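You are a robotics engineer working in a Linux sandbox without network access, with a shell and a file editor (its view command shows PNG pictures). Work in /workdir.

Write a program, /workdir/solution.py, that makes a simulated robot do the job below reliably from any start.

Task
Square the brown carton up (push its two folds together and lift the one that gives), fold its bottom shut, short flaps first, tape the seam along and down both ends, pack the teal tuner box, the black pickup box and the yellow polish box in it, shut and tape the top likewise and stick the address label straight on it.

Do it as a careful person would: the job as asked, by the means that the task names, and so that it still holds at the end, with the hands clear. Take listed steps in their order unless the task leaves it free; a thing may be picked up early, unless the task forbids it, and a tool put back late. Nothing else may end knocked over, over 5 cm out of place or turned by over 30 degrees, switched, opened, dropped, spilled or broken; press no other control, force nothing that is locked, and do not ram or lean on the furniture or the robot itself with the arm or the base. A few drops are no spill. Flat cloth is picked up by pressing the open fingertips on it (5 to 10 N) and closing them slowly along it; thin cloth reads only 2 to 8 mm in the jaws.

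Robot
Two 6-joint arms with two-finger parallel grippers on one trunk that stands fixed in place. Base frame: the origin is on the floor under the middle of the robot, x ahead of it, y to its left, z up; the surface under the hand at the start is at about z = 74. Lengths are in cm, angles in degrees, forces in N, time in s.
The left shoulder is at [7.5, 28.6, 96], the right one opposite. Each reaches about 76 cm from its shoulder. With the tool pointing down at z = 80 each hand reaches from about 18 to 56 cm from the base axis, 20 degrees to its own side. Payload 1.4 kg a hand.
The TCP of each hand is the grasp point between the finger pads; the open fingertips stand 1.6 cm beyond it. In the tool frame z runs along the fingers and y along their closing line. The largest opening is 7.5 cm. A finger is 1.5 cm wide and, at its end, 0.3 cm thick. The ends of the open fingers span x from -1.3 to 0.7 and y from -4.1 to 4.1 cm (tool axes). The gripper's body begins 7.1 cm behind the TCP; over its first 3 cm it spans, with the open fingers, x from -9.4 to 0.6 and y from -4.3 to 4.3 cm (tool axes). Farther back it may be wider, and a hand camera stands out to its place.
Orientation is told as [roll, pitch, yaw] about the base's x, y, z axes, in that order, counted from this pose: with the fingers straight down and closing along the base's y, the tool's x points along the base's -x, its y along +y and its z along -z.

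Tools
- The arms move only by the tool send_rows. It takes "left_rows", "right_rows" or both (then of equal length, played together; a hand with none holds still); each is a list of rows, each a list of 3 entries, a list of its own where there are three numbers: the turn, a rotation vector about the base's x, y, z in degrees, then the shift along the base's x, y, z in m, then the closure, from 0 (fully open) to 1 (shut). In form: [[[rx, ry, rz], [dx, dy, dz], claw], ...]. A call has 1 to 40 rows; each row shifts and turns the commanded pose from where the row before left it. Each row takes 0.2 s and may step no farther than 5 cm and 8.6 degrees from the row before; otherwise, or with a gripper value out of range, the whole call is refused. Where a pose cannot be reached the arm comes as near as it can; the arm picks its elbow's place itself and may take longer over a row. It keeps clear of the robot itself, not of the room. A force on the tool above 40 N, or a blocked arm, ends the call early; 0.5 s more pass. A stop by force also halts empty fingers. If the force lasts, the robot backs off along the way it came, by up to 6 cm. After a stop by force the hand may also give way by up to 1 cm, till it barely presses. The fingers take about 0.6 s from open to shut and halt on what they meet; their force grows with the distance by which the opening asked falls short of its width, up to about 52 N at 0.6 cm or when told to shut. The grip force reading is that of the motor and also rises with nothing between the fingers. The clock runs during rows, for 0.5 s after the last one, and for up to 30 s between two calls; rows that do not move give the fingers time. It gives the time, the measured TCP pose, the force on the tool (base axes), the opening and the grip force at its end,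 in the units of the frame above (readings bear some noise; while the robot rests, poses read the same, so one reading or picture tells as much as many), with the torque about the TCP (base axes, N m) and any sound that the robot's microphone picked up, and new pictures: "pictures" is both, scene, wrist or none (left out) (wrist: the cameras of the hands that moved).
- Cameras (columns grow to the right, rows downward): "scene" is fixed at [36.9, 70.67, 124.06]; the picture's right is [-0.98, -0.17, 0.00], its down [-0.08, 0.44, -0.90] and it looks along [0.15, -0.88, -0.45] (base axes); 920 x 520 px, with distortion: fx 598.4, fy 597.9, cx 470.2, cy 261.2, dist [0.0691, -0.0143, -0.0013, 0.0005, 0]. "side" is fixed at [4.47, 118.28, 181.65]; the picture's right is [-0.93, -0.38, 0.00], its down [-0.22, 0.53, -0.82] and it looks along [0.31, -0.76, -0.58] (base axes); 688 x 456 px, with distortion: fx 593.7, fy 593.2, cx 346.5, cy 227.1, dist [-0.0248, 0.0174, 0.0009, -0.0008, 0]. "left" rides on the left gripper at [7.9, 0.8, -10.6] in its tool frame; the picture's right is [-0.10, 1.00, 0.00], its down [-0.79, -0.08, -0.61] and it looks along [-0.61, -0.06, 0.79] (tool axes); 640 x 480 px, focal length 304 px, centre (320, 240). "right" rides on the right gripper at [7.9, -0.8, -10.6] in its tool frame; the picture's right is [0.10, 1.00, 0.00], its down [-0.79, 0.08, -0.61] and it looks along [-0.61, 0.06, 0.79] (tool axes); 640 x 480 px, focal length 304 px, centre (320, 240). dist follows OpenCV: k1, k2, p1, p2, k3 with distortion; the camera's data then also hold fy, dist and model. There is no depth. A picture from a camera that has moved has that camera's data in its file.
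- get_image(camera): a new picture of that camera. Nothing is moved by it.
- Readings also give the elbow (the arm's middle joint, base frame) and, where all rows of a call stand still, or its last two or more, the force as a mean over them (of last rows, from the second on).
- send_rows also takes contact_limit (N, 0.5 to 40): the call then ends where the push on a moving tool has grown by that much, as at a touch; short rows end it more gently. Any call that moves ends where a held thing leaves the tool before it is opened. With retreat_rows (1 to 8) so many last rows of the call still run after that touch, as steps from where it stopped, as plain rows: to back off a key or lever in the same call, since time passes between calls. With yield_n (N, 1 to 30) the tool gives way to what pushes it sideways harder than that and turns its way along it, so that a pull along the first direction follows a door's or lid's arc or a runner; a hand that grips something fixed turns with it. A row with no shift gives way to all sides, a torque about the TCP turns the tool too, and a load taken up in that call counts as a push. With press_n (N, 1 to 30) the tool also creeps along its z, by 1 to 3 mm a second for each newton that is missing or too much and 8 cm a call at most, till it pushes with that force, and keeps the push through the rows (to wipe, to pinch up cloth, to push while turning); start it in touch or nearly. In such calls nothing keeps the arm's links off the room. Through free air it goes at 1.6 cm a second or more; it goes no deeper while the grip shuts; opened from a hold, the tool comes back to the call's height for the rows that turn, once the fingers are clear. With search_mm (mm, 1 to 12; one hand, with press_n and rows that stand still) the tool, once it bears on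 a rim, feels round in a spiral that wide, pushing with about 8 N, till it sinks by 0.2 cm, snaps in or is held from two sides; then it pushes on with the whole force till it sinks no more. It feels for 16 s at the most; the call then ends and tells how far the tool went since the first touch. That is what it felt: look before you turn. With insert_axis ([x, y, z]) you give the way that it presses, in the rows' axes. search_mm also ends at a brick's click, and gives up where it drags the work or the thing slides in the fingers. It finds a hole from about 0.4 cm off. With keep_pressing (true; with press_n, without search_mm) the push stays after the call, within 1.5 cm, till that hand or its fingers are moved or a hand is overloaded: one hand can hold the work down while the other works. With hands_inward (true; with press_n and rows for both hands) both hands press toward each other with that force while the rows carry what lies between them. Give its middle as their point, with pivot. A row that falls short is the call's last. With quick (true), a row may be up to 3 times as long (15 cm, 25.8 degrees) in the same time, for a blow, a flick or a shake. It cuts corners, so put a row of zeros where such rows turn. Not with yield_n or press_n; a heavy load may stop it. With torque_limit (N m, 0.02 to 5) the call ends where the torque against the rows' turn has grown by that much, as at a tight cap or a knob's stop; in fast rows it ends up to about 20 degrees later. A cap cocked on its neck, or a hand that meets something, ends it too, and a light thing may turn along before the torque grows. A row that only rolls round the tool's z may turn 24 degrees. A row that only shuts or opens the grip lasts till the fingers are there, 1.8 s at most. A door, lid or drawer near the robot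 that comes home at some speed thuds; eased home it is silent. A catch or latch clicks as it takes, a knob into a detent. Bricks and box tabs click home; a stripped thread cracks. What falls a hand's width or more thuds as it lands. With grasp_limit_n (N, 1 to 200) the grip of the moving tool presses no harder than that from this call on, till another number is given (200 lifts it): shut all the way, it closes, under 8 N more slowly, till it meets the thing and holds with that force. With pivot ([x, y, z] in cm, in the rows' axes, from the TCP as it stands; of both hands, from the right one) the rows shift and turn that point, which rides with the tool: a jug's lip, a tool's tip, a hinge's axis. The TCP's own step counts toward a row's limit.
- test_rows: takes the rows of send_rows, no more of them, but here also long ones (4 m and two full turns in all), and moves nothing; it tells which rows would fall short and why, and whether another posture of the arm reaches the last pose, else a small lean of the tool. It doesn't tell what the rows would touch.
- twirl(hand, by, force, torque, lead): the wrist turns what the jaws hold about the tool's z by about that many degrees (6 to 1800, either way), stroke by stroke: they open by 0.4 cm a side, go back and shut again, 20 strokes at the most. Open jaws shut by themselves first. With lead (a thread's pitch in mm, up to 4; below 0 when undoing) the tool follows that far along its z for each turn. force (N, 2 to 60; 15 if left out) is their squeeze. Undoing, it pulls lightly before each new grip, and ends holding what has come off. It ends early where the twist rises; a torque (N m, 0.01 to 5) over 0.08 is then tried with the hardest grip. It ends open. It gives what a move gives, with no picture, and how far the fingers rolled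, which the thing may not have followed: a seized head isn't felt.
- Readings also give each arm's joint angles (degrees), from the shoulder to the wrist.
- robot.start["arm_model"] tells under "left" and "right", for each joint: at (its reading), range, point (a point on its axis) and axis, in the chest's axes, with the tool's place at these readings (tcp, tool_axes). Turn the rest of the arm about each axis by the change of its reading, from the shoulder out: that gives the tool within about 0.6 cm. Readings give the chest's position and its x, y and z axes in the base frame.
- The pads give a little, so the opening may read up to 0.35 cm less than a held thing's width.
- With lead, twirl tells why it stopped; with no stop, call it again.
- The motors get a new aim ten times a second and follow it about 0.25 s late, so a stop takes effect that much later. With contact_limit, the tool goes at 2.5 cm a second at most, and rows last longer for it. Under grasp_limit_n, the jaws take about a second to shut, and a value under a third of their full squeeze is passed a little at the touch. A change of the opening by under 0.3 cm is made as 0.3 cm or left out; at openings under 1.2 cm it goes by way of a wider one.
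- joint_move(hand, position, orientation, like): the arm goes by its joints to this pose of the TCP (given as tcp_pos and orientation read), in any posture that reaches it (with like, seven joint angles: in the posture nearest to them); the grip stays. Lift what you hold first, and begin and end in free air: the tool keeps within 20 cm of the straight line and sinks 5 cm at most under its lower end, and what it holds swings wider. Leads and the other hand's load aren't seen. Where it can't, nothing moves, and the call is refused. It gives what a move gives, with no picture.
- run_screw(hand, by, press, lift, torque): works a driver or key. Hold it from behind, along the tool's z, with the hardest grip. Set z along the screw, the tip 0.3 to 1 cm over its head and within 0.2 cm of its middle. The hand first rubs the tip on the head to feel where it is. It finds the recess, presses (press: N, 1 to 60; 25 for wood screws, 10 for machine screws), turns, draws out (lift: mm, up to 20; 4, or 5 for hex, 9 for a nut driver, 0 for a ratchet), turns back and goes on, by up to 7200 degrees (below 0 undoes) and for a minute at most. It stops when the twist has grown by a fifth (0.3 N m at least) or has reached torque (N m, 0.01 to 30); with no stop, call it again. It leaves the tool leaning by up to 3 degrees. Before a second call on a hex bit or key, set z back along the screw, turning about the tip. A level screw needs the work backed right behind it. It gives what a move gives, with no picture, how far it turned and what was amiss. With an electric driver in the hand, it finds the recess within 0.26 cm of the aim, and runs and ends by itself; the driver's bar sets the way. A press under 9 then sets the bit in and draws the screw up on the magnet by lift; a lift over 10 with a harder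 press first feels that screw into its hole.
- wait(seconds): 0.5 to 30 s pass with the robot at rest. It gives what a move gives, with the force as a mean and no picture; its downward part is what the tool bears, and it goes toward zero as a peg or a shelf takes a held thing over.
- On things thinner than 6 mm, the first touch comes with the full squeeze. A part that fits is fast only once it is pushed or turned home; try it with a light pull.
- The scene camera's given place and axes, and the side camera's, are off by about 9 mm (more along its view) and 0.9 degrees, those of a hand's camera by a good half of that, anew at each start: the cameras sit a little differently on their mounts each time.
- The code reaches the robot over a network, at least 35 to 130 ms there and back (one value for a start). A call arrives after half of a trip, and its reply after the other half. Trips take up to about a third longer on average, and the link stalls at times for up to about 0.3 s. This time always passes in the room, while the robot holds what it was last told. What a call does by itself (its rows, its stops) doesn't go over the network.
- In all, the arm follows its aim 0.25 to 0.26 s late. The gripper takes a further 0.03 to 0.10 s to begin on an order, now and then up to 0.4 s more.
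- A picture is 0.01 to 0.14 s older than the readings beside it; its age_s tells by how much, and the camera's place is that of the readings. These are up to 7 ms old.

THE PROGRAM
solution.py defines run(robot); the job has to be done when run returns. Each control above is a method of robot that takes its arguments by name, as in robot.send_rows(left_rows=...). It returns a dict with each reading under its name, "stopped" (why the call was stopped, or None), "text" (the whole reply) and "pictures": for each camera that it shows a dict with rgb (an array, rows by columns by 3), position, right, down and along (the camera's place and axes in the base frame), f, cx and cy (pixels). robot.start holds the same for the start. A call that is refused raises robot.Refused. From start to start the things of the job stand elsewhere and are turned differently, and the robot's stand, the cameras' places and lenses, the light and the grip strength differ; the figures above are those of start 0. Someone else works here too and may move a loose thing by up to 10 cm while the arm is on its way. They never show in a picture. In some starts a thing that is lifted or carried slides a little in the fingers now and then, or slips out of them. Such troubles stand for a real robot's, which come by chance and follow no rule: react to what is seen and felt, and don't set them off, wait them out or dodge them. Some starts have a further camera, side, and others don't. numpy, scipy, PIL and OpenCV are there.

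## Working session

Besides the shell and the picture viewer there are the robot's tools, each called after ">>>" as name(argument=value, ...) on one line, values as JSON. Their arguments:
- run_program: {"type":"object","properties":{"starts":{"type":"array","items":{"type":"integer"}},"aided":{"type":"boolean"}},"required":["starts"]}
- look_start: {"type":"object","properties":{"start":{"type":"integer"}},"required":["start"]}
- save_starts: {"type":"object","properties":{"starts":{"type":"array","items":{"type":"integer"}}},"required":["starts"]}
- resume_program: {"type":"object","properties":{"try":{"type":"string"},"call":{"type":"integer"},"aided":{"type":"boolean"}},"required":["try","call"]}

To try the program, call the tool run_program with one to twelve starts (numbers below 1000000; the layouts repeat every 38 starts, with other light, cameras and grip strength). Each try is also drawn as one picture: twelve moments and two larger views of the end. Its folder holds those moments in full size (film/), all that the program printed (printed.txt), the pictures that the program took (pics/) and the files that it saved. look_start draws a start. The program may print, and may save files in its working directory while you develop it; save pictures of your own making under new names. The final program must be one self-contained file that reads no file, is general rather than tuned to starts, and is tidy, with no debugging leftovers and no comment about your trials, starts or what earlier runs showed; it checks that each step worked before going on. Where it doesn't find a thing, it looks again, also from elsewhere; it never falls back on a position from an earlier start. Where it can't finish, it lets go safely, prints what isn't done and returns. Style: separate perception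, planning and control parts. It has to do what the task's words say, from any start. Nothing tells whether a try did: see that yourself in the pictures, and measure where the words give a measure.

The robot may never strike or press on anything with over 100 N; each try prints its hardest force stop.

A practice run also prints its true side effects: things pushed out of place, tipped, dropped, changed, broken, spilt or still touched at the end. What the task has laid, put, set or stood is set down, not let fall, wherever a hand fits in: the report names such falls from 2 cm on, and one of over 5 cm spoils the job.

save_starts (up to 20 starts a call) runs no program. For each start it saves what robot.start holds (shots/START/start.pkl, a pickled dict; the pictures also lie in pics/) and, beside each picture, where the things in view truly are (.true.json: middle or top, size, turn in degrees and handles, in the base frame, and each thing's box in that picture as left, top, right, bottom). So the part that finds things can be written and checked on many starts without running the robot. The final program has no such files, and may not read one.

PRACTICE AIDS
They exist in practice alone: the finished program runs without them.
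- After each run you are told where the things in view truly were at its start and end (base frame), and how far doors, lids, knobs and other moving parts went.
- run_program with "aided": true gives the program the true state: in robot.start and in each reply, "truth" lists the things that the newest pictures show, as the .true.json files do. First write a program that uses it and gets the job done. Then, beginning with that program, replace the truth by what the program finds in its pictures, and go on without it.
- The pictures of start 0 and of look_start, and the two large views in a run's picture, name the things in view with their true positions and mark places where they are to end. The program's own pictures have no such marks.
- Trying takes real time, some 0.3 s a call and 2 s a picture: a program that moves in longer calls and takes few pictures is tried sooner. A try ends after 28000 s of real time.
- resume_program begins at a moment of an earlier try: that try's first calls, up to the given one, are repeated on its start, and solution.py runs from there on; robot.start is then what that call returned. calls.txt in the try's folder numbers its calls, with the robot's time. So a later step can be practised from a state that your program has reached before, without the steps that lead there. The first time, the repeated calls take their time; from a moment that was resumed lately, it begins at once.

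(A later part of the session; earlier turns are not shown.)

```bash
cd /workdir; cat src/d_things.py src/f_plan.py src/g_ctl.py
```

```text
# ---------------------------------------------------------------- the things' shapes

CARD = 0.34
FLAP = 8.1
WALL_HALF = vec(11.17, 8.17)
HINGE_HEIGHT = (4.7, 5.1)
SHUT_HEIGHT = HINGE_HEIGHT[1] + CARD / 2
OPEN_HEIGHT = HINGE_HEIGHT[1] + FLAP


class Carton:
    """The squared carton. Its frame lies in the middle of the walls, x along the seam and z toward the upper end."""

    def __init__(self, pose):
        self.pose = pose

    def flap(self, axis, side, angle):
        """Frame on a flap's hinge, y along the flap and z out of its outer face. Axis 0 has the short flaps."""
        out = side * np.eye(3)[axis]
        along = math.cos(math.radians(angle)) * Z - math.sin(math.radians(angle)) * out
        across = np.cross(Z, out)
        return self.pose @ Pose(out * WALL_HALF[axis] + Z * HINGE_HEIGHT[axis], np.column_stack([across, along, np.cross(across, along)]))

    def flap_block(self, axis, side, angle):
        return Block(self.flap(axis, side, angle) @ Pose((0, FLAP / 2, 0)), (2 * WALL_HALF[1 - axis] - CARD, FLAP, CARD))

    def blocks(self, short, long):
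        """Walls and upper flaps, these folded in by the given angles."""
        blocks = []
        for axis, angle in enumerate((short, long)):
            for side in (1, -1):
                size = np.append(2 * WALL_HALF + CARD, OPEN_HEIGHT + HINGE_HEIGHT[axis])
                size[axis] = CARD
                middle = side * np.eye(3)[axis] * WALL_HALF[axis] + Z * (HINGE_HEIGHT[axis] - size[2] / 2)
                blocks += [Block(self.pose @ Pose(middle), size), self.flap_block(axis, side, angle)]
        return blocks

    def hull(self, below=OPEN_HEIGHT, above=OPEN_HEIGHT):
        return Block(self.pose @ Pose((0, 0, (above - below) / 2)), (*(2 * WALL_HALF + CARD), above + below))


# ---------------------------------------------------------------- planning: room for the arms

TOOL_TURNS = np.array([from_rotvec((a, b, 0)) @ turn(Z, roll) @ TOOL_DOWN for a in range(-84, 85, 14) for b in range(-84, 57, 14)
                       for roll in range(-160, 161, 20) if math.hypot(a, b) < 86])


class Trouble(Exception):
    """A step could not be done."""


class Room:
    """The obstacles round the arms, and free ways between them."""

    def __init__(self):
        self.blocks = {"shelf": Block(Pose((-2, 0, 86)), (37, 120, 7)), "trunk": Block(Pose((0, 0, 100)), (12, 12, 120)),
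                       "table": Block(Pose((60, 0, TABLE_Z - 20)), (200, 200, 40))}
        self.random = np.random.default_rng(0)

    def clearance(self, posture, other=None, ignore=(), touched=()):
        """Least distance of an arm from the obstacles, itself and the other arm. Fingertips may meet touched blocks."""
        points, radii = posture.outline[:, :3], posture.outline[:, 3]
        gaps = [(block.distances(points) - radii).min() for name, block in self.blocks.items() if name not in ignore]
        for block in touched:
            distances = block.distances(points) - radii
            distances[:len(FINGER_TAPER)] = np.where(FINGER_TAPER > 10, 10, distances[:len(FINGER_TAPER)] * FINGER_TAPER)
            gaps.append(distances.min())
        gaps.append(ball_gap(posture.front, posture.upper_arm) - 1.5)
        if other is not None:
            gaps.append(ball_gap(posture.bulk, other.bulk) - 0.5)
        return float(min(gaps))

    def ease(self, hand, pose, gap, other=None, load=None, ignore=(), touched=()):
        """How well an arm takes a pose: its clearance in cm, or less where a joint nears its end."""
        reach = joint_margin(hand, pose) / 5
        if reach < 0.6:
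            return reach - 5
        room = self.clearance(Posture(hand, inverse(hand, pose), gap, load), other, ignore, touched)
        return min(reach, room, 3.0) + 0.05 * min(reach, 7.0) + 0.05 * min(room, 6.0)

    def choose(self, hand, options, gap, others=None, load=None, ignore=(), touched=None, least=0.5):
        """Of options (penalty, list of aims) the aims that the arm takes with most ease."""
        best, chosen = -math.inf, None
        for penalty, aims in options:
            worst = math.inf
            for k, aim in enumerate(aims):
                worst = min(worst, self.ease(hand, aim.pose, gap, others and others[k], load, ignore, touched[k] if touched else ()))
                if worst - penalty <= best or worst < least:
                    break
            else:
                best, chosen = worst - penalty, aims
        if chosen is None:
            raise Trouble(f"the {hand} hand has no room to work")
        return chosen

    def stroke(self, hand, stations, others=None, ignore=(), swing=32.0):
        """Tool axes for each station (point, push direction, touched blocks) of a shut fingertip's way."""
        near = np.einsum("aij,bij->ab", TOOL_TURNS, TOOL_TURNS)
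        angles = np.degrees(np.arccos(np.clip((near - 1) / 2, -1, 1)))
        cost, history = np.zeros(len(TOOL_TURNS)), []
        for k, (point, direction, touched) in enumerate(stations):
            if k:
                steps = cost[None, :] + np.where(angles > swing, np.inf, (angles / 100) ** 2)
                history.append(steps.argmin(axis=1))
                cost = steps.min(axis=1)
            for n in np.flatnonzero(np.isfinite(cost)):
                ease = -1.0
                if TOOL_TURNS[n][:, 2] @ direction > 0.2:
                    pose = touch_pose(TOOL_TURNS[n], point, direction)[0]
                    ease = self.ease(hand, pose, 0.0, others and others[k], None, ignore, touched)
                cost[n] += 4 / ease ** 2 if ease > 0.6 else np.inf
        if not np.isfinite(cost).any():
            raise Trouble(f"the {hand} hand has no room for a stroke")
        chosen = [int(cost.argmin())]
        for back in history[::-1]:
            chosen.append(back[chosen[-1]])
        return [TOOL_TURNS[n] for n in chosen[::-1]]

    def route(self, hand, start, goal, gap, other=None, load=None, ignore=()):
        """Joint angles of the corners of a free way from start to goal."""
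        def room_at(q):
            return self.clearance(Posture(hand, q, gap, load), other, ignore)

        ends = [(q, room_at(q) - 0.2) for q in (start, goal)]

        def free(a, b):
            count = int(np.abs(b - a).max() / 3) + 1
            for k in sorted(range(1, count + 1), key=lambda k: -(k & -k)):
                q = a + (b - a) * k / count
                if room_at(q) < min([2.5] + [have + 0.08 * np.abs(q - end).max() for end, have in ends]):
                    return False
            return True

        if free(start, goal):
            return [goal]
        trees = [[(start, None)], [(goal, None)]]
        for attempt in range(1500):
            spread = 15 + attempt / 8
            target = start + (goal - start) * self.random.random() + self.random.normal(size=6) * spread
            target = np.clip(target, np.maximum(JOINT_LOW + 4, (-90, -50, 30, -90, 0, -120)), np.minimum(JOINT_HIGH - 4, 130))
            joins = []
            for tree in trees:
                node = min(tree, key=lambda item: np.linalg.norm(item[0] - target))
                if not free(node[0], target):
                    target_near = node[0] + (target - node[0]) * 0.3
                    if free(node[0], target_near):
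                        tree.append((target_near, node))
                    continue
                tree.append((target, node))
                joins.append(tree[-1])
            if len(joins) == 2:
                return self.shortened(self.branch(joins[0])[::-1] + self.branch(joins[1])[1:], free)[1:]
        raise Trouble(f"no free way for the {hand} arm")

    @staticmethod
    def branch(node):
        return [node[0]] + (Room.branch(node[1]) if node[1] else [])

    @staticmethod
    def shortened(way, free):
        for _ in range(5):
            k = 1
            while k < len(way) - 1:
                nearer = (2 * way[k] + way[k - 1] + way[k + 1]) / 4
                if free(way[k - 1], way[k + 1]):
                    del way[k]
                    continue
                if free(way[k - 1], nearer) and free(nearer, way[k + 1]):
                    way[k] = nearer
                k += 1
        return way


# ---------------------------------------------------------------- control: moving the arms

JOINT_STIFFNESS = vec(330, 380, 400, 20, 14, 14)
OTHER = {"left": "right", "right": "left"}
OPEN, SHUT = 0.0, 1.0


class Aim:
    """Where a tool is to be, and with what force one of its points is to push there."""

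    def __init__(self, pose, push=(0, 0, 0), point=FINGERTIP):
        self.pose, self.push, self.point = pose, np.array(push, float), np.array(point, float)

    def toward(self, other, s):
        point = self.point + s * (other.point - self.point)
        pose = self.pose.toward(other.pose, s)
        place = self.pose(self.point) + s * (other.pose(other.point) - self.pose(self.point))
        return Aim(Pose(place - pose.R @ point, pose.R), self.push + s * (other.push - self.push), point)


class Arms:
    """Moves both arms in true coordinates, by way of their models."""

    def __init__(self, robot, room):
        self.robot, self.room, self.reply = robot, room, robot.start
        self.models = {hand: ArmModel(hand) for hand in SIDE}
        self.claw = {hand: 1 - self.gap(hand) / FULL_GAP for hand in SIDE}
        self.load = {hand: None for hand in SIDE}
        self.command, self.aim, self.trim = {}, {}, {}
        for hand in SIDE:
            self.rebase(hand)

    def rebase(self, hand):
        """Takes the place where an arm stands as its command."""
        self.command[hand] = Pose(self.reply[hand + "_tcp_pos"], from_rpy(self.reply[hand + "_orientation"]))
        self.aim[hand], self.trim[hand] = Aim(self.pose(hand)), np.zeros(6)

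    def recalibrate(self, models):
        self.models = models
        for hand in SIDE:
            self.aim[hand] = Aim(models[hand].tool(inverse(hand, self.command[hand])))

    def readings(self, hand):
        return np.delete(np.array(self.reply[hand + "_joint angles"], float), 2)

    def pose(self, hand):
        return self.models[hand].tool(self.readings(hand))

    def gap(self, hand):
        return float(self.reply[hand + "_finger_gap"])

    def force(self, hand):
        return np.array(self.reply[hand + "_force"], float)

    def posture(self, hand):
        return Posture(hand, inverse(hand, self.pose(hand)), self.gap(hand), self.load[hand])

    def command_for(self, hand, aim):
        q = inverse(hand, aim.pose)
        if q is not None:
            strain = np.degrees(joint_torques(hand, q, aim.push, aim.pose(aim.point)) / JOINT_STIFFNESS)
            q = q - self.models[hand].joint_errors(q) + strain + self.trim[hand]
        if q is None or min((q - JOINT_LOW).min(), (JOINT_HIGH - q).min()) < 0.5:
            raise Trouble(f"a place is out of the {hand} arm's reach")
        return forward(hand, q)

    def play(self, tracks, claws=None, **options):
        """Plays lists of aims, one aim a row. Returns whether all rows ran."""
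        self.claw.update(claws or {})
        commands = {hand: [self.command[hand]] + [self.command_for(hand, aim) for aim in track] for hand, track in tracks.items()}
        rows = {hand: [] for hand in tracks}
        for k in range(len(next(iter(tracks.values())))):
            steps = {hand: (poses[k + 1].p - poses[k].p, rotvec(poses[k + 1].R @ poses[k].R.T)) for hand, poses in commands.items()}
            parts = int(max(max(np.linalg.norm(shift) / 4.8, np.linalg.norm(spin) / 8.3) for shift, spin in steps.values())) + 1
            for hand, (shift, spin) in steps.items():
                rows[hand] += [[(spin / parts).tolist(), (shift / parts / 100).tolist(), float(self.claw[hand])]] * parts
        count = len(next(iter(rows.values())))
        calls = math.ceil(count / 40)
        for k in range(calls):
            part = slice(k * count // calls, (k + 1) * count // calls)
            self.reply = self.robot.send_rows(**{hand + "_rows": rows[hand][part] for hand in rows}, **options)
            if self.reply["stopped"] or "out of reach" in self.reply["text"]:
                for hand in tracks:
                    self.rebase(hand)
                return False
        for hand, track in tracks.items():
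            self.command[hand], self.aim[hand] = commands[hand][-1], track[-1]
        return True

    def move(self, goals, pace=2.5, claws=None, rest=0, **options):
        """Moves along straight lines through a pose or aim, or a list of them, for each hand; pace is in cm a row."""
        goals = {hand: [g if isinstance(g, Aim) else Aim(g) for g in (goal if isinstance(goal, list) else [goal])]
                 for hand, goal in goals.items()}
        tracks = {hand: [self.aim[hand]] for hand in goals}
        for k in range(max(map(len, goals.values()))):
            legs = {hand: (tracks[hand][-1], aims[min(k, len(aims) - 1)]) for hand, aims in goals.items()}
            length = max(max(a.pose.gap(b.pose)[0], a.pose.gap(b.pose)[1] / 3, np.linalg.norm(a.push - b.push) / 5)
                         for a, b in legs.values())
            count = max(1, math.ceil(length / pace))
            for hand, (a, b) in legs.items():
                tracks[hand] += [a.toward(b, (n + 1) / count) for n in range(count)]
        return self.play({hand: track[1:] + track[-1:] * rest for hand, track in tracks.items()}, claws, **options)

    def grip(self, hand, claw, **options):
        return self.play({hand: [self.aim[hand]] * 2}, {hand: claw}, **options)

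    def travel(self, hand, goal, claw=None, ignore=(), pace=4.0):
        """Takes one arm to a pose by a free way."""
        if joint_margin(hand, goal) < 1:
            raise Trouble(f"a place is out of the {hand} arm's reach")
        for _ in range(2):
            way = [inverse(hand, self.aim[hand].pose)]
            gap = max(self.gap(hand), 0 if claw is None else FULL_GAP * (1 - claw))
            way += self.room.route(hand, way[0], inverse(hand, goal), gap, self.posture(OTHER[hand]), self.load[hand], ignore)
            track = []
            for a, b in zip(way, way[1:]):
                shift, spin = forward(hand, a).gap(forward(hand, b))
                count = math.ceil(max(shift * 1.1, spin / 1.9, np.abs(b - a).max() / 2) / pace + 0.01)
                track += [Aim(forward(hand, a + (b - a) * (n + 1) / count)) for n in range(count)]
            self.trim[hand] = np.zeros(6)
            if self.play({hand: track}, None if claw is None else {hand: claw}):
                return
        raise Trouble(f"the {hand} arm was stopped on its way")

    def settle(self, *hands, within=0.1):
        """Makes up for the joints' friction till free fingertips rest at their aims."""
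        for _ in range(3):
            off = [hand for hand in hands if np.linalg.norm(self.pose(hand)(FINGERTIP) - self.aim[hand].pose(FINGERTIP)) > within]
            if not off:
                return
            for hand in off:
                miss = inverse(hand, self.aim[hand].pose) - inverse(hand, self.pose(hand))
                self.trim[hand] = np.clip(self.trim[hand] + 0.8 * miss, -1.5, 1.5)
            self.play({hand: [self.aim[hand]] for hand in off})

    def look(self, hand):
        picture = self.robot.get_image(camera=hand)["pictures"][hand]
        return View(hand, picture, self.readings(hand), self.models[hand])
```

```bash
cd /workdir; cat src/x_dev.py; cat exp/lib1.py exp/lib2.py exp/lib3.py exp/e23.py; cat b.sh lg.sh last.sh; cat /tmp/cal.py
```

```text
# ---- development helpers (not part of the final program)
import time, pickle
np.set_printoptions(precision=2, suppress=True, linewidth=200)
_LOG = open("log.txt", "w")
def log(*a):
    print(*[round(float(x), 2) if isinstance(x, (float, np.floating)) else x for x in a], file=_LOG, flush=True)
CAL35 = {"left": [1.088,0.943,-0.416,-1.325,-0.392,0.213,-0.312,-0.087,-0.202,0.361,0.111,0.015], "right": [-0.478,0.852,0.146,0.735,1.228,-4.6,0.071,0.222,0.133,0.118,0.19,-0.146]}
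CAL12 = {"left": [0.497,0.579,-0.098,0.394,0.824,-0.568,-0.343,0.342,-0.008,0.246,0.058,-0.092], "right": [0.081,0.661,-0.345,0.974,0.356,-2.313,-0.094,0.115,-0.538,0.677,0.497,-0.072]}
class Spy:
    def __init__(s, robot):
        s.robot, s.start, s.Refused, s.n, s.truth, s.arms, s.wall = robot, robot.start, robot.Refused, 0, {}, None, None
        s.take(robot.start); s.dump = open("replies.pkl", "wb")
    def take(s, r):
        for t in r.get("truth", []) or []:
            s.truth[t["name"]] = t
            if t["name"].endswith("wall"): s.axis = np.array(t["axis"])
            if t["name"].endswith("wall"): s.wall = round(180 - t["now"], 1) if "back" in t["name"] else t["now"]
    def get_image(s, **k):
        r = s.robot.get_image(**k); s.n += 1; s.take(r); return r
    def joint_move(s, **k):
        r = s.robot.joint_move(**k); s.n += 1; return r
    def test_rows(s, **k):
        s.n += 1; return s.robot.test_rows(**k)
    def wait(s, **k):
        s.n += 1; return s.robot.wait(**k)
    def send_rows(s, **k):
        r = s.robot.send_rows(**k); s.n += 1; s.take(r)
        pickle.dump((s.n, {a: b for a, b in r.items() if a != "pictures"}, dict(s.truth)), s.dump); s.dump.flush()
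        for h in SIDE:
            if h + "_rows" in k:
                P = s.arms.models[h].tool(np.delete(np.array(r[h + "_joint angles"], float), 2))
                log(f"#{s.n} t{r['t']:.0f} {h[0]} tip", P(FINGERTIP), to_rpy(P.R).round(0), "F", np.round(r[h + "_force"]), "gap", r[h + "_finger_gap"], r["stopped"] or "")
        extra = [l[:200] for l in r["text"].split("\n") if l and not l.startswith(("t:", "left_", "right_", "chest", "left joints", "right joints", "truth", "stops so far"))]
        if extra: log("    ", extra)
        return r
    def carton(s):
        c = s.truth["brown carton"]; ey = -unit(s.axis); ex = turn(Z, c["yaw"]) @ X; ex = unit(ex - ey * (ex @ ey)); ez = np.cross(ex, ey)
        w = math.radians(s.wall)
        return Pose(np.array(c["centre"]) + ez * (0.17 + 8 * math.sin(w)) + ex * 8 * math.cos(w), np.column_stack([ex, -ez, ey]))
    def upper(s):
        P = s.carton(); up = P.R[2, 2] > 0
        ex = P.R[:, 0] * np.sign(P.R[1, 0]); yaw = math.degrees(math.atan2(ex[1], ex[0]))
        return Carton(Pose(P.p, turn(Z, yaw + (90 - s.wall) * 0.0)))
    def gun(s):
        k = s.truth["red tape gun"]; return Pose(k["centre"], turn(Z, k["yaw"]))
    def state(s, cam="scene", gun=False):
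        if cam: s.get_image(camera=cam)
        T = s.truth; c = T.get("brown carton", {})
        log("   carton", c.get("centre"), c.get("yaw"), c.get("tilt"), "wall", s.wall, "B", [T.get(f"brown carton {w} bottom flap", {}).get("now") for w in ("left", "right", "front", "back")], "T", [T.get(f"brown carton {w} top flap", {}).get("now") for w in ("left", "right", "front", "back")])
        if gun and "red tape gun" in T: k = T["red tape gun"]; log("    gun", k["centre"], k["yaw"], k["tilt"], k.get("handles"))
def dev_rig(robot, cal=CAL35, sync=True):
    spy = Spy(robot); room = Room(); arms = Arms(spy, room); spy.arms = arms
    if sync:
        for h in SIDE:
            arms.reply = spy.joint_move(hand=h, position=list(arms.reply[h + "_tcp_pos"]), orientation=list(arms.reply[h + "_orientation"]), like=list(arms.reply[h + "_joint angles"]))
    if cal: arms.recalibrate({h: ArmModel(h, cal[h]) for h in SIDE})
    return spy, room, arms
def blocks35(room):
    room.blocks["leaflet"] = Block(Pose((66.7, -2.5, 74), turn(Y, 25)) @ Pose((2, 0, 15)), (4, 42, 30))
    room.blocks["wall"] = Block(Pose((50, -61, 100)), (200, 20, 200))
    room.blocks["gun"] = Block(Pose((48.9, 27.2, 76.9), turn(Z, 5)), (30.7, 12.5, 5.8))
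    room.blocks["feeder"] = Block(Pose((65, -33, 77.7), turn(Z, -90)), (12, 15, 7.6))
    room.blocks["teal"] = Block(Pose((42.6, -37.8, 76), turn(Z, 83)), (11, 5.5, 4))
    room.blocks["black"] = Block(Pose((34.5, -32, 75.7), turn(Z, -90)), (11.5, 5, 3.5))
    room.blocks["yellow"] = Block(Pose((48.4, -27.3, 75.7), turn(Z, 3)), (8.5, 4, 3.5))
def contact(spy, arms, h, name, end="bottom"):
    T = spy.truth; fl = T[f"brown carton {name} {end} flap"]; piv = vec(*fl["pivot"]); ax = unit(fl["axis"])
    out = unit(np.cross(ax, Z)); out *= np.sign(out @ (piv - spy.carton().p)); a = math.radians(fl["now"])
    al = Z * math.cos(a) - out * math.sin(a); nn = out * math.cos(a) + Z * math.sin(a); g = arms.gap(h)
    cs = arms.pose(h)(np.array([(x, y * (g / 2 + w), 1.6) for x in (-1.3, .7) for y in (-1, 1) for w in (0, .25)])) - piv
    c = np.column_stack([cs @ np.cross(Z, out), cs @ al, cs @ nn]); c = c[(c[:, 2] > -2) & (c[:, 1] < 9.5)]
    return c[np.argmin(c[:, 2])].round(1) if len(c) else None

def poke(axes, point, direction, force=0.0):
    """The aim at which the shut fingers' foremost corner pushes on a point."""
    corner = touch_pose(axes, point, direction)[1]
    return Aim(Pose(point - axes @ corner, axes), direction * force, corner)

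def carry(spy, room, arms, lines, hulls, F=7, pace=1.0, pics=True):
    """lines: poses with x along the clamp line"""
    reach = WALL_HALF[0] + CARD / 2
    def aims(h, R, steps):
        return [poke(l.R @ lines[0].R.T @ R, l(SIDE[h] * (reach + out), 0, 0), -SIDE[h] * l.R[:, 0], f) for l, out, f in steps]
    steps = [(lines[0], 3, 0), (lines[0], 0.6, 0), (lines[0], -0.1, 0)] + [(l, 0, F) for l in lines] + [(lines[-1], 0, 0), (lines[-1], 3, 0)]
    touched = [[hulls[0]]] * 3 + [[b] for b in hulls] + [[hulls[-1]]] * 2
    A = {}
    for h in SIDE:
        d = -SIDE[h] * lines[0].R[:, 0]
        A[h] = room.choose(h, ((1.5 * abs(R[:, 2] @ d - 0.8), aims(h, R, steps)) for R in TOOL_TURNS if R[:, 2] @ d > 0.55), 0, ignore=("carton",), touched=touched)
        log(h, to_rpy(A[h][0].pose.R), "facing", A[h][0].pose.R[:, 2] @ d, "ease", min(room.ease(h, a.pose, 0, None, None, ("carton",), t) for a, t in zip(A[h], touched)))
    both = lambda k: {h: A[h][k] for h in SIDE}
    for h in SIDE: arms.travel(h, A[h][0].pose, SHUT)
    arms.move(both(1), pace=1.2); arms.settle("left", "right")
    arms.move(both(2), pace=0.4); arms.move(both(3), pace=0.5)
    for k in range(4, len(steps) - 2):
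        arms.move(both(k), pace=pace)
        if pics: spy.state()
    arms.move(both(-2), pace=0.7); arms.move(both(-1), pace=1.5); spy.state()
def shift_standing(spy, room, arms, K, goal, z=91.3):
    ks = [K.pose.toward(goal, s).shifted(Z * dz) for s, dz in ((0, 0), (0, 1.2), (0.5, 1.2), (1, 1.2), (1, 0))]
    carry(spy, room, arms, [k.shifted(Z * (z - K.pose.p[2])) for k in ks], [Carton(k).hull() for k in ks])

def flap_station(K, axis, side, angle, blocks, r=6.6, along=0.0, off=0.0):
    F = K.flap(axis, side, angle)
    return F(along, r, CARD / 2 + off), -F.R[:, 2], blocks
def plan_fold(room, K, axis, angles, other_angle, sides, r=6.6, along=None):
    plans, others = {}, None
    for h in sides:
        bl = lambda a: K.blocks(a, other_angle) if axis == 0 else K.blocks(other_angle, a)
        al = (along or {}).get(h, 0.0)
        st = [flap_station(K, axis, sides[h], angles[0], bl(angles[0]), r, al, 2.5)] + [flap_station(K, axis, sides[h], a, bl(a), r, al) for a in angles]
        if others is None and len(sides) > 1:
            n = K.pose.R[:, axis] * sides[h]
            room.blocks["half"] = Block(Pose(K.pose.p - n * 17 + Z * 30, K.pose.R), (30, 30, 30))
        Rs = room.stroke(h, st, others, ignore=("carton",))
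        room.blocks.pop("half", None)
        plans[h] = [touch_pose(R, p, d)[0] for R, (p, d, _) in zip(Rs, st)]
        for k, (P, s) in enumerate(zip(plans[h], st)):
            log(h, P(FINGERTIP), to_rpy(P.R).round(), "margin", joint_margin(h, P), "ease", room.ease(h, P, 0, others and others[k], None, ("carton",), s[2]))
        others = [Posture(h, inverse(h, P), 0) for P in plans[h]]
    return plans

def flap_push(K, axis, side, angle, r=6.8):
    F = K.flap(axis, side, angle)
    return -(F.R[:, 2] + F.R[:, 1] * 0.4 * math.cos(math.radians(angle))) * (21, 30)[axis] / r * min(1.0, angle / 70)
def fold_aims(room, hand, K, axis, side, angles, blocks, others=None, r=6.8, along=0.0):
    rs = np.broadcast_to(r, len(angles))
    st = [flap_station(K, axis, side, angles[0], blocks(angles[0]), rs[0], along, 2.5)] + [flap_station(K, axis, side, a, blocks(a), rr, along) for a, rr in zip(angles, rs)]
    Rs = room.stroke(hand, st, others, ignore=("carton",))
    aims = []
    for k, (R, (p, d, b), a) in enumerate(zip(Rs, st, (0,) + tuple(angles))):
        P, corner = touch_pose(R, p, d)
        log(hand, a, P(FINGERTIP), to_rpy(P.R).round(), "margin", joint_margin(hand, P), "ease", room.ease(hand, P, 0, others and others[k], None, ("carton",), b))
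        aims.append(Aim(P, flap_push(K, axis, side, a, rs[max(k - 1, 0)]), corner))
    return aims
def spanning(K, angle, tilt, y, r=7.4, off=0.0, force=1.0):
    ey = K.pose.R[:, 1]
    R = tool_axes(-Z * math.cos(math.radians(tilt)) - ey * math.sin(math.radians(tilt)), ey)
    corner = vec(0.7, FULL_GAP / 2, 1.6)
    return Aim(Pose(K.flap(0, 1, angle)(y, r, CARD / 2 + off) - R @ corner, R), force * flap_push(K, 0, 1, angle, r), corner)
post = lambda h, aim, gap=0.0: Posture(h, inverse(h, aim.pose), gap)
def fold_shorts(spy, room, arms, K):
    angles = (0, 25, 50, 72, 92)
    tilts = (32, 30, 28, 25, 22)
    Y0 = 1.8
    L = [spanning(K, 0, tilts[0], Y0, 6.5, 2.0)] + [spanning(K, a, t, Y0, r) for a, t, r in zip(angles, tilts, (6.5, 6.2, 5.9, 5.6, 5.3))]
    for a, aim in zip((0,) + angles, L): log("L", a, "margin", joint_margin("left", aim.pose), room.clearance(post("left", aim, 7.5), None, ("carton",), K.blocks(a, 0)))
    Rr = fold_aims(room, "right", K, 0, -1, (0, 25, 50, 76, 103), lambda a: K.blocks(a, 0), [post("left", a, 7.5) for a in L], r=(6.5, 6.1, 5.6, 5.0, 4.4), along=-Y0)
    arms.travel("left", L[0].pose.shifted(Z * 4.5), OPEN); arms.travel("right", Rr[0].pose, SHUT)
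    arms.move({"left": L[0]}); arms.settle("left", "right")
    for k in range(1, 6):
        arms.move({"left": L[k], "right": Rr[k]}, pace=1.2); spy.state(None); log("   contacts", contact(spy, arms, "left", "left"), contact(spy, arms, "right", "right"))
    arms.move({"left": [spanning(K, 65, 22, Y0, 5.8, 0, 0.3), spanning(K, 42, 22, Y0, 6.3, 0, 0)]}, pace=1.2); spy.state()
    K = spy.upper(); room.blocks["carton"] = K.hull()
    arms.move({"left": [spanning(K, 42, 22, 3.4, 7.3, 0, 0), spanning(K, 68, 22, 3.4, 7.3, 0, 0.3), spanning(K, 93, 22, 3.4, 7.42)]}, pace=1.0); spy.state()
    hold = Aim(arms.aim["left"].pose, -Z * 5, vec(0.7, 0, 1.6))
    arms.move({"left": hold, "right": [Aim(a.pose) for a in Rr[-2::-1]]}, pace=1.5); spy.state(); spy.state("left")
    log("L tips in K", spy.upper().pose.inv()(arms.pose("left")([(0.7, 3.75, 1.6), (0.7, -3.75, 1.6)])).round(2).tolist())
def fold_longs(spy, room, arms):
    K = spy.upper(); room.blocks["carton"] = K.hull()
    me = arms.posture("left")
    far = lambda a: K.blocks(92, 0)[:6] + K.blocks(92, a)[6:]
    F = fold_aims(room, "right", K, 1, -1, (0, 20, 40, 58, 75, 90), far, [me] * 5 + [None] * 2, r=(6.9, 6.6, 6.3, 6.0, 6.0, 6.0))
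    arms.travel("right", F[0].pose)
    for k in range(1, 5):
        arms.move({"right": F[k]}, pace=0.9); spy.state()
    spy.state("left")
    arms.move({"left": arms.aim["left"].pose.advanced(-11)}, pace=1.5); spy.state()
    arms.travel("left", arms.aim["left"].pose.shifted(vec(-6, 8, 0)), SHUT)
    F[-1].push = -Z * 9
    arms.move({"right": F[5:]}, pace=0.9); spy.state()
    K = spy.upper(); room.blocks["carton"] = K.hull()
    near = lambda a: K.blocks(92, a)[:6] + K.blocks(92, 90)[6:]
    N = fold_aims(room, "left", K, 1, 1, (0, 22, 45, 68, 90), near, [arms.posture("right")] * 6, r=(6.8, 6.4, 6.0, 5.6, 5.3))
    arms.travel("left", N[0].pose, SHUT)
    N[-1].push = -Z * 8
    for k in range(1, 6):
        arms.move({"left": N[k]}, pace=0.9); spy.state()
    spy.state("right")
    spy.wait(seconds=6)
    arms.move({"left": [Aim(a.pose) for a in N[-2:1:-1]], "right": [Aim(a.pose) for a in F[-2:2:-1]]}, pace=1.2); spy.state()
def run(robot):
    spy, room, arms = dev_rig(robot); blocks35(room)
    spy.state()
    K = spy.upper(); room.blocks["carton"] = K.hull(); log(K.pose.p, K.pose.yaw)
    fold_shorts(spy, room, arms, K)
#!/bin/bash
cd /workdir; ./build.sh src/a_kin.py src/b_body.py src/c_calib.py src/d_things.py src/f_plan.py src/g_ctl.py src/x_dev.py "$@"
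#!/bin/bash
# compact view of the last log
grep -v '^L [0-9]\|^right \|^left ' $(/workdir/last.sh)/log.txt | sed 's/ T \[.*//; s/ gap 0.0//; s/  */ /g; s/\[ /[/g' | cut -c1-${1:-150}
#!/bin/bash
ls -d /workdir/runs/*/ | sort | tail -1
exec(open('/workdir/dev.py').read())
for st in (35,12):
    D=pickle.load(open(f'/workdir/runs/030_start{st}/calib.pkl','rb'))
    D=D[0:14]+D[36:50]
    views=[View(d['hand'],d['pic'],np.array(d['q']) if len(d['q'])==6 else np.delete(d['q'],2),ArmModel(d['hand'])) for d in D]
    m=match_features(views); models,good=calibrate(views,m); P=triangulate(views,good)
    print(st,{h:models[h].errors.round(2).tolist() for h in SIDE})
    T=truth(st); c=T['brown carton']; C=Pose(c['centre'],turn(Z,c['yaw'])); L=C.inv()(P)
    on=(L[:,0]>-10)&(L[:,0]<26)&(abs(L[:,1])<12); off=~((L[:,0]>-12)&(L[:,0]<28)&(abs(L[:,1])<14))&(P[:,2]<75.5)&(P[:,2]>72)
    print(' carton',on.sum(),np.percentile(P[on,2],[25,50,75]),' table',off.sum(),np.percentile(P[off,2],[25,50,75]))
    for n in ('teal tuner box','black pickup box','yellow polish box','address label'):
        t=T[n]; L=Pose(t['centre'],turn(Z,t['yaw'])).inv()(P); s=np.array(t['size'])/2
        k=(abs(L[:,0])<s[0]-.5)&(abs(L[:,1])<s[1]-.5)&(abs(L[:,2]-s[2])<1.5)
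        if k.sum(): print('  ',n,t['centre'],k.sum(),(np.percentile(L[k,2],[25,50,75])-s[2]))
```

```bash
cd /workdir; cat dev.py mock.py mont.py; cat exp/e11.py exp/e12.py exp/e18.py exp/e22.py; ls runs | tail -8
```

```text
# offline helpers
import json, pickle, glob, os, sys
for _f in ('a_kin','b_body','c_calib','d_things','f_plan','g_ctl'): exec(open(f'/workdir/src/{_f}.py').read())
np.set_printoptions(precision=2, suppress=True, linewidth=200)
def load(path):
    d=json.load(open(path[:-4]+'.json')); d['rgb']=cv2.imread(path)[:,:,::-1].copy(); return d
def campose(d):
    M=np.array([d['right'],d['down'],d['along']],float).T
    return Pose(d['position'],Rotation.from_matrix(M).as_matrix())
def proj(d,pts,P=None):
    P=P or campose(d); c=P.inv()(np.asarray(pts,float))
    return np.stack([d['f']*c[...,0]/c[...,2]+d['cx'],d['f']*c[...,1]/c[...,2]+d['cy']],-1)
def truth(i):
    th={}
    for f in glob.glob(f'/workdir/shots/{i}/pics/*.true.json'):
        for t in json.load(open(f))['things']: th[t['name']]=t
    return th
def draw(im,uv,col=(255,0,0),closed=True):
    cv2.polylines(im,[np.round(np.asarray(uv)*16).astype(np.int32)],closed,col,1,cv2.LINE_AA,4)
def save(im,name='/workdir/pics/m.png'): cv2.imwrite(name,im[:,:,::-1])
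def grid(ims,cols,w=None):
    if w: ims=[cv2.resize(i,(w,int(i.shape[0]*w/i.shape[1])),interpolation=cv2.INTER_AREA) for i in ims]
    h=max(i.shape[0] for i in ims); ww=max(i.shape[1] for i in ims); rows=(len(ims)+cols-1)//cols
    M=np.zeros((rows*h,cols*ww,3),np.uint8)
    for k,i in enumerate(ims): M[(k//cols)*h:(k//cols)*h+i.shape[0],(k%cols)*ww:(k%cols)*ww+i.shape[1]]=i
    return M
CAL35 = {"left": [1.088,0.943,-0.416,-1.325,-0.392,0.213,-0.312,-0.087,-0.202,0.361,0.111,0.015], "right": [-0.478,0.852,0.146,0.735,1.228,-4.6,0.071,0.222,0.133,0.118,0.19,-0.146]}
def replies(run):
    f=open(f'/workdir/runs/{run}/replies.pkl','rb'); out=[]
    while True:
        try: out.append(pickle.load(f))
        except EOFError: return out
def projd(d,pts):
    c=campose(d).inv()(np.asarray(pts,float))
    return cv2.projectPoints(c,np.zeros(3),np.zeros(3),np.array([[d['f'],0,d['cx']],[0,d.get('fy',d['f']),d['cy']],[0,0,1]]),np.array(d.get('dist',[0]*5),float))[0][:,0]
#!/usr/bin/env python3
# dry run of solution.py without physics: mock.py RUN_DIR [local call number]
import sys, os, pickle, runpy, numpy as np, time
src = os.path.abspath(sys.argv[1]); os.makedirs('/tmp/mock', exist_ok=True); os.chdir('/tmp/mock')
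G = runpy.run_path('/workdir/solution.py'); globals().update({k: G[k] for k in ('Pose','from_rpy','to_rpy','from_rotvec','inverse')})
if src.endswith('.pkl'):
    r = pickle.load(open(src, 'rb')); import glob, json
    truth = {t['name']: t for f in glob.glob(os.path.dirname(src) + '/pics/*.true.json') for t in json.load(open(f))['things']}
else:
    f = open(src + '/replies.pkl', 'rb'); want = int(sys.argv[2]) if len(sys.argv) > 2 else 10**9
    while True:
        try: n, rr, tt = pickle.load(f)
        except EOFError: break
        r, truth = rr, tt
        if n >= want: break
class Robot:
    class Refused(Exception): pass
    def __init__(s):
        s.r = dict(r, truth=list(truth.values()), stopped=None, text='', pictures={}); s.start = dict(s.r)
        s.P = {h: Pose(r[h + '_tcp_pos'], from_rpy(r[h + '_orientation'])) for h in ('left', 'right')}
    def send_rows(s, **k):
        for h in s.P:
            rows = k.get(h + '_rows')
            if not rows: continue
            assert 1 <= len(rows) <= 40
            for w, d, c in rows:
                assert np.linalg.norm(w) <= 8.6 and np.linalg.norm(d) <= 0.05 and 0 <= c <= 1
                s.P[h] = Pose(s.P[h].p + 100 * np.array(d), from_rotvec(w) @ s.P[h].R)
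            n = len(rows)
            s.r.update({h + '_tcp_pos': list(s.P[h].p), h + '_orientation': list(to_rpy(s.P[h].R)), h + '_joint angles': list(np.insert(inverse(h, s.P[h]), 2, 0)), h + '_finger_gap': round(max(7.5 * (1 - c), float(os.environ.get('GAP', 0))), 2)})
        s.r['t'] += 0.2 * n + 0.6
        return dict(s.r)
    def get_image(s, camera): return dict(s.r, pictures={camera: dict(rgb=np.zeros((480, 640, 3), np.uint8), f=304, cx=320, cy=240)})
    def joint_move(s, **k): return dict(s.r)
    def wait(s, **k): return dict(s.r)
t = time.time(); R = Robot(); G['run'](R); print('mock ok; robot time', round(R.r['t'] - r['t']), 'cpu', round(time.time() - t))
#!/usr/bin/env python3
import sys
from PIL import Image, ImageDraw
# usage: mont.py out cols width files...
out,cols,w=sys.argv[1],int(sys.argv[2]),int(sys.argv[3]); fs=sys.argv[4:]
ims=[Image.open(f).convert('RGB') for f in fs]
ims=[im.resize((w,int(im.height*w/im.width)),Image.LANCZOS) for im in ims]
h=max(im.height for im in ims); rows=(len(ims)+cols-1)//cols
M=Image.new('RGB',(w*cols,h*rows))
for k,(im,f) in enumerate(zip(ims,fs)):
    ImageDraw.Draw(im).text((4,4),f.split('/')[-1][:-4],fill=(0,255,0))
    M.paste(im,((k%cols)*w,(k//cols)*h))
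M.save(out)
def run(robot):
    g = Rig(robot)
    def frame():
        c = g.truth["brown carton"]; return Pose(c["centre"][:2] + [74.0], turn(Z, c["yaw"]))
    C = frame(); ex, ey = C.R[:, 0], C.R[:, 1]
    RT = vec(0, -3.75, 1.6)
    def tip(p, lean=0, off=vec(0, 0, 1.6)):
        R = turn(ey, lean) @ tool_axes(-Z, -ey)
        return Pose(p - R @ off, R)
    LL, RL = -30, 18
    g.move(left=tip(C(-13, 0, 10), LL), right=tip(C(29, 0, 10), RL, RT), claw={"left": 1, "right": 0}, joint=True)
    g.move(left=tip(C(-12.3, 0, 1.5), LL), right=tip(C(28.2, 0, 2), RL, RT))
    def arc(ph, s, rl, r=16, F=0, deep=0.0):
        a = math.radians(ph)
        p = C(11 + s + r * math.cos(a) + 0.1, 0, 0.35 + r * math.sin(a))
        return loaded("right", tip(p, rl, RT - Z * deep), unit(C(-11 + s, 0, 0) - p) * F, at=p)
    for zt in (0.9, 1.15, 0.65):
        log("==", zt)
        C = frame()
        g.move(left=tip(C(-12.0, 0, 0.9), LL), right=tip(C(28.0, 0, zt), RL, RT), step=0.4)
        g.move(left=tip(C(-10.7, 0, 0.8), LL), step=0.3)
        g.move(left=loaded("left", tip(C(-10.7, 0, 0.6), LL), -Z * 8), step=0.3)
        dz = 0
        for x in (27.8, 27.4, 27.0):
            dz -= 0.8 * (C.inv()(g.pose("right")(RT))[2] - zt)
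            g.move(right=tip(C(x, 0, zt + dz), RL, RT), step=0.3)
        p = C(27, 0, zt + dz)
        g.move(right=loaded("right", tip(p, RL, RT), -ex * 8, p), step=0.3, ang=1)
        p = g.pose("right")(RT) + Z * 2.5
        g.move(right=loaded("right", tip(p, RL, RT), -ex * 10, p), step=0.4, ang=1); g.pic("right"); g.state()
        for F in (18, 26):
            r = g.move(right=loaded("right", tip(p, RL, RT), -ex * F, p), step=0.4, ang=1.5, hold=1, pictures="wrist"); g.state()
        if g.wall() > 5: break
        g.move(right=loaded("right", tip(p, RL, RT), -ex * 4, p), step=0.8); g.move(right=tip(p - Z * 2.5 + ex, RL, RT), step=0.6)
        g.pic("left")
    C = Pose(frame().p, C.R)
    for ph, F in [(22, 18), (34, 12), (48, 6), (62, 3)]:
        g.move(right=arc(ph, 0, 18, 16, F, deep=0.2 + ph / 200), step=0.8, pictures="wrist"); g.state()
    g.move(left=tip(C(-11.3, 0, 2.5), -33), step=0.8)
    for ph, s, ll, rl, deep in [(75, 3, -35, 12, 0.8), (88, 6, -40, 2, 1.2), (100, 8, -45, -8, 1.5)]:
        g.move(left=tip(C(-11.3 + s + 2.5 / math.tan(math.radians(ph)), 0, 2.5), ll), right=arc(ph, s, rl, 16, 2, deep), step=1.0, pictures="wrist"); g.state()
    g.move(left=tip(C(-10, 0, 7), -45), step=2)
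    g.move(left=tip(C(-22, 0, 20), -20), step=3)
    for ph in (112, 125, 135, 142):
        g.move(right=arc(ph, 8, -8, 15.8, 0, 1.5), step=1.0, pictures="wrist"); g.state()
    g.move(right=[arc(ph, 8, -8, 15.8, 0, 1.5) for ph in (130, 115, 100, 90)], step=1.5, pictures="scene"); g.state()
    g.move(right=g.cmd["right"].shifted(Z * 6 + ex), pictures="scene"); g.state()
def run(robot):
    g = Rig(robot)
    C = Pose((46.5, 6.8, 74.0), turn(Z, -90)); ex, ey = C.R[:, 0], C.R[:, 1]
    RT = vec(0.3, -3.75, 1.6); LT = vec(0, 0, 1.6)
    def tip(p, lean=0, off=LT, tilt=0):
        R = turn(ex, tilt) @ turn(ey, lean) @ tool_axes(-Z, -ey)
        return Pose(p - R @ off, R)
    def arc(ph, s, rl, F=0, N=0, tilt=25):
        a = math.radians(ph)
        p = C(11 + s + 16 * math.cos(a) + 0.1, 0, 0.2 + 16 * math.sin(a))
        return loaded("right", tip(p, rl, RT, tilt), unit(C(-11 + s, 0, 0) - p) * F - Z * N, at=p)
    g.cmd["right"] = Pose((46.54, -7.81, 90.79), from_rpy([20, 0, -0.2])); g.cmd["left"] = loaded("left", tip(Pose((46.5, 5.5, 74), C.R)(-10.7, 0, 0.6), -30), -Z * 8)
    for ph, s, lz, ll, rl, tilt, N in [(62, 0, 1.3, -33, 17, 8, 0), (72, 5, 1.3, -35, 15, 15, 0), (86, 10, 1.3, -39, 12, 22, 0), (100, 14, 1.0, -43, 8, 25, 0), (102, 14, 0.7, -43, -4, 25, 8)]:
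        g.move(left=loaded("left", tip(C(-11.3 + s, 0, lz), ll), ex * 8), right=arc(ph, s, rl, 9, N, tilt), step=1.0, ang=3, pictures="wrist"); g.state()
    g.move(left=tip(C(-2, 0, 2), -45), right=arc(102, 14, -4, 4, 10), step=1, pictures="wrist"); g.state()
    g.move(left=tip(C(-12, 0, 14), -30), step=3)
    for ph in (112, 125, 135, 142):
        g.move(right=arc(ph, 14, -4, 0, 10), step=1.0, pictures="wrist"); g.state()
    g.move(right=[arc(ph, 14, -4, 0, 6) for ph in (130, 115, 100, 90)], step=1.5, pictures="scene"); g.state()
    g.move(right=g.cmd["right"].shifted(Z * 4 + ex), pictures="scene"); g.state()
def run(robot):
    g = Rig(robot)
    rng = np.random.default_rng(1)
    shelf = Block(Pose((0, 0, 86)), (40, 120, 14))
    park = {h: Pose((30, 38 * SIDE[h], 100), TOOL_DOWN) for h in SIDE}
    g.move(**park, joint=True)
    data = []
    def safe(h, P):
        if joint_margin(h, P) < 6: return False
        pts = hand_points(h, P, 7.5); q = inverse(h, P); s, e, *_ = arm_points(h, q)
        cam = P(8.3, 0, -11)
        if min(np.linalg.norm(cam - (s + (e - s) * t)) for t in np.linspace(-0.2, 1, 8)) < 9: return False
        return pts[:, 2].min() > 83.5 and shelf.distance(pts) > 0 and (pts[:, 0] - 0.4 * (pts[:, 2] - 74)).max() < 56 and np.abs(pts[:, 1]).max() < 48 and (pts[:, 1] * SIDE[h]).min() > -22
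    for h in SIDE:
        n = 0
        while n < 36:
            p = vec(rng.uniform(30, 55), SIDE[h] * rng.uniform(-10, 32), rng.uniform(85, 100))
            R = turn(Z, rng.uniform(-100, 100)) @ turn(Y, -rng.uniform(-5, 75)) @ turn(X, rng.uniform(-40, 40)) @ TOOL_DOWN
            P = Pose(p, R); C = P @ CAMERA_IN_TOOL[h]
            d = C.R @ unit(vec(0, -0.4, 1))
            if d[2] > -0.55: continue
            hit = C.p + d * (74 - C.p[2]) / d[2]
            if not (35 < hit[0] < 65 and abs(hit[1]) < 35): continue
            if not safe(h, P): continue
            qa, qb = inverse(h, g.cmd[h]), inverse(h, P)
            if not all(safe(h, forward(h, qa + (qb - qa) * t)) for t in np.linspace(0.1, 0.9, 9)): continue
            r = g.move(**{h: P}, joint=True, step=4, ang=8, pictures="wrist"); n += 1
            d = r["pictures"][h]
            data.append(dict(hand=h, pic=d, q=g.q(h), pose=(g.pose(h).p, g.pose(h).R), qprev=qa, force=r[h + "_force"], torque=r[h + "_wrist_torque"], truth=r.get("truth")))
        g.move(**{h: park[h]}, joint=True)
    pickle.dump(data, open("calib.pkl", "wb"))
def run(robot):
    spy, room, arms = dev_rig(robot); blocks35(room)
    K = Carton(Pose((43.9, -0.9, 87.2), turn(Z, 69)))
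    room.blocks["carton"] = K.hull()
    angles = (0, 25, 50, 75, 100, 115, 130)
    P = plan_fold(room, K, 0, angles, 0, {"left": 1, "right": -1}, r=6.8)
    for h in SIDE: arms.travel(h, P[h][0], SHUT)
    def aim(h, k, F):
        a = angles[max(k - 1, 0)]
        return Aim(P[h][k], -K.flap(0, SIDE[h], a).R[:, 2] * F * min(1, a / 50))
    def to(*ks, pace=1.5, F=3):
        arms.move({h: [aim(h, k, F) for k in ks] for h in SIDE}, pace=pace); spy.state()
    to(1, 2, 3, 4, 5); spy.wait(seconds=20); to(4, 3, 2, F=0)
    to(3, 4, 5, 6, 7); to(6, 5, 4, 3, F=0)
    for a in (145, 165):
        to(4, 5, 6, 7)
        def deep(h, a):
            R = turn(K.flap(0, SIDE[h], 0).R[:, 0], 0) @ tool_axes(-Z, K.pose.R[:, 0] * SIDE[h])
            p, d, _ = flap_station(K, 0, SIDE[h], a, None, 6.5)
            return Aim(touch_pose(P[h][7].R, p, d)[0].toward(touch_pose(R, p, d)[0], 0.7), d * 3)
        arms.move({"right": deep("right", a), "left": aim("left", 5, 3)}, pace=0.8); spy.state()
        to(7, 6, 5, 4, 3, F=0)
037_start35
038_start35
039_start35
040_start35
041_start35
042_start35
043_start35
044_start35
```

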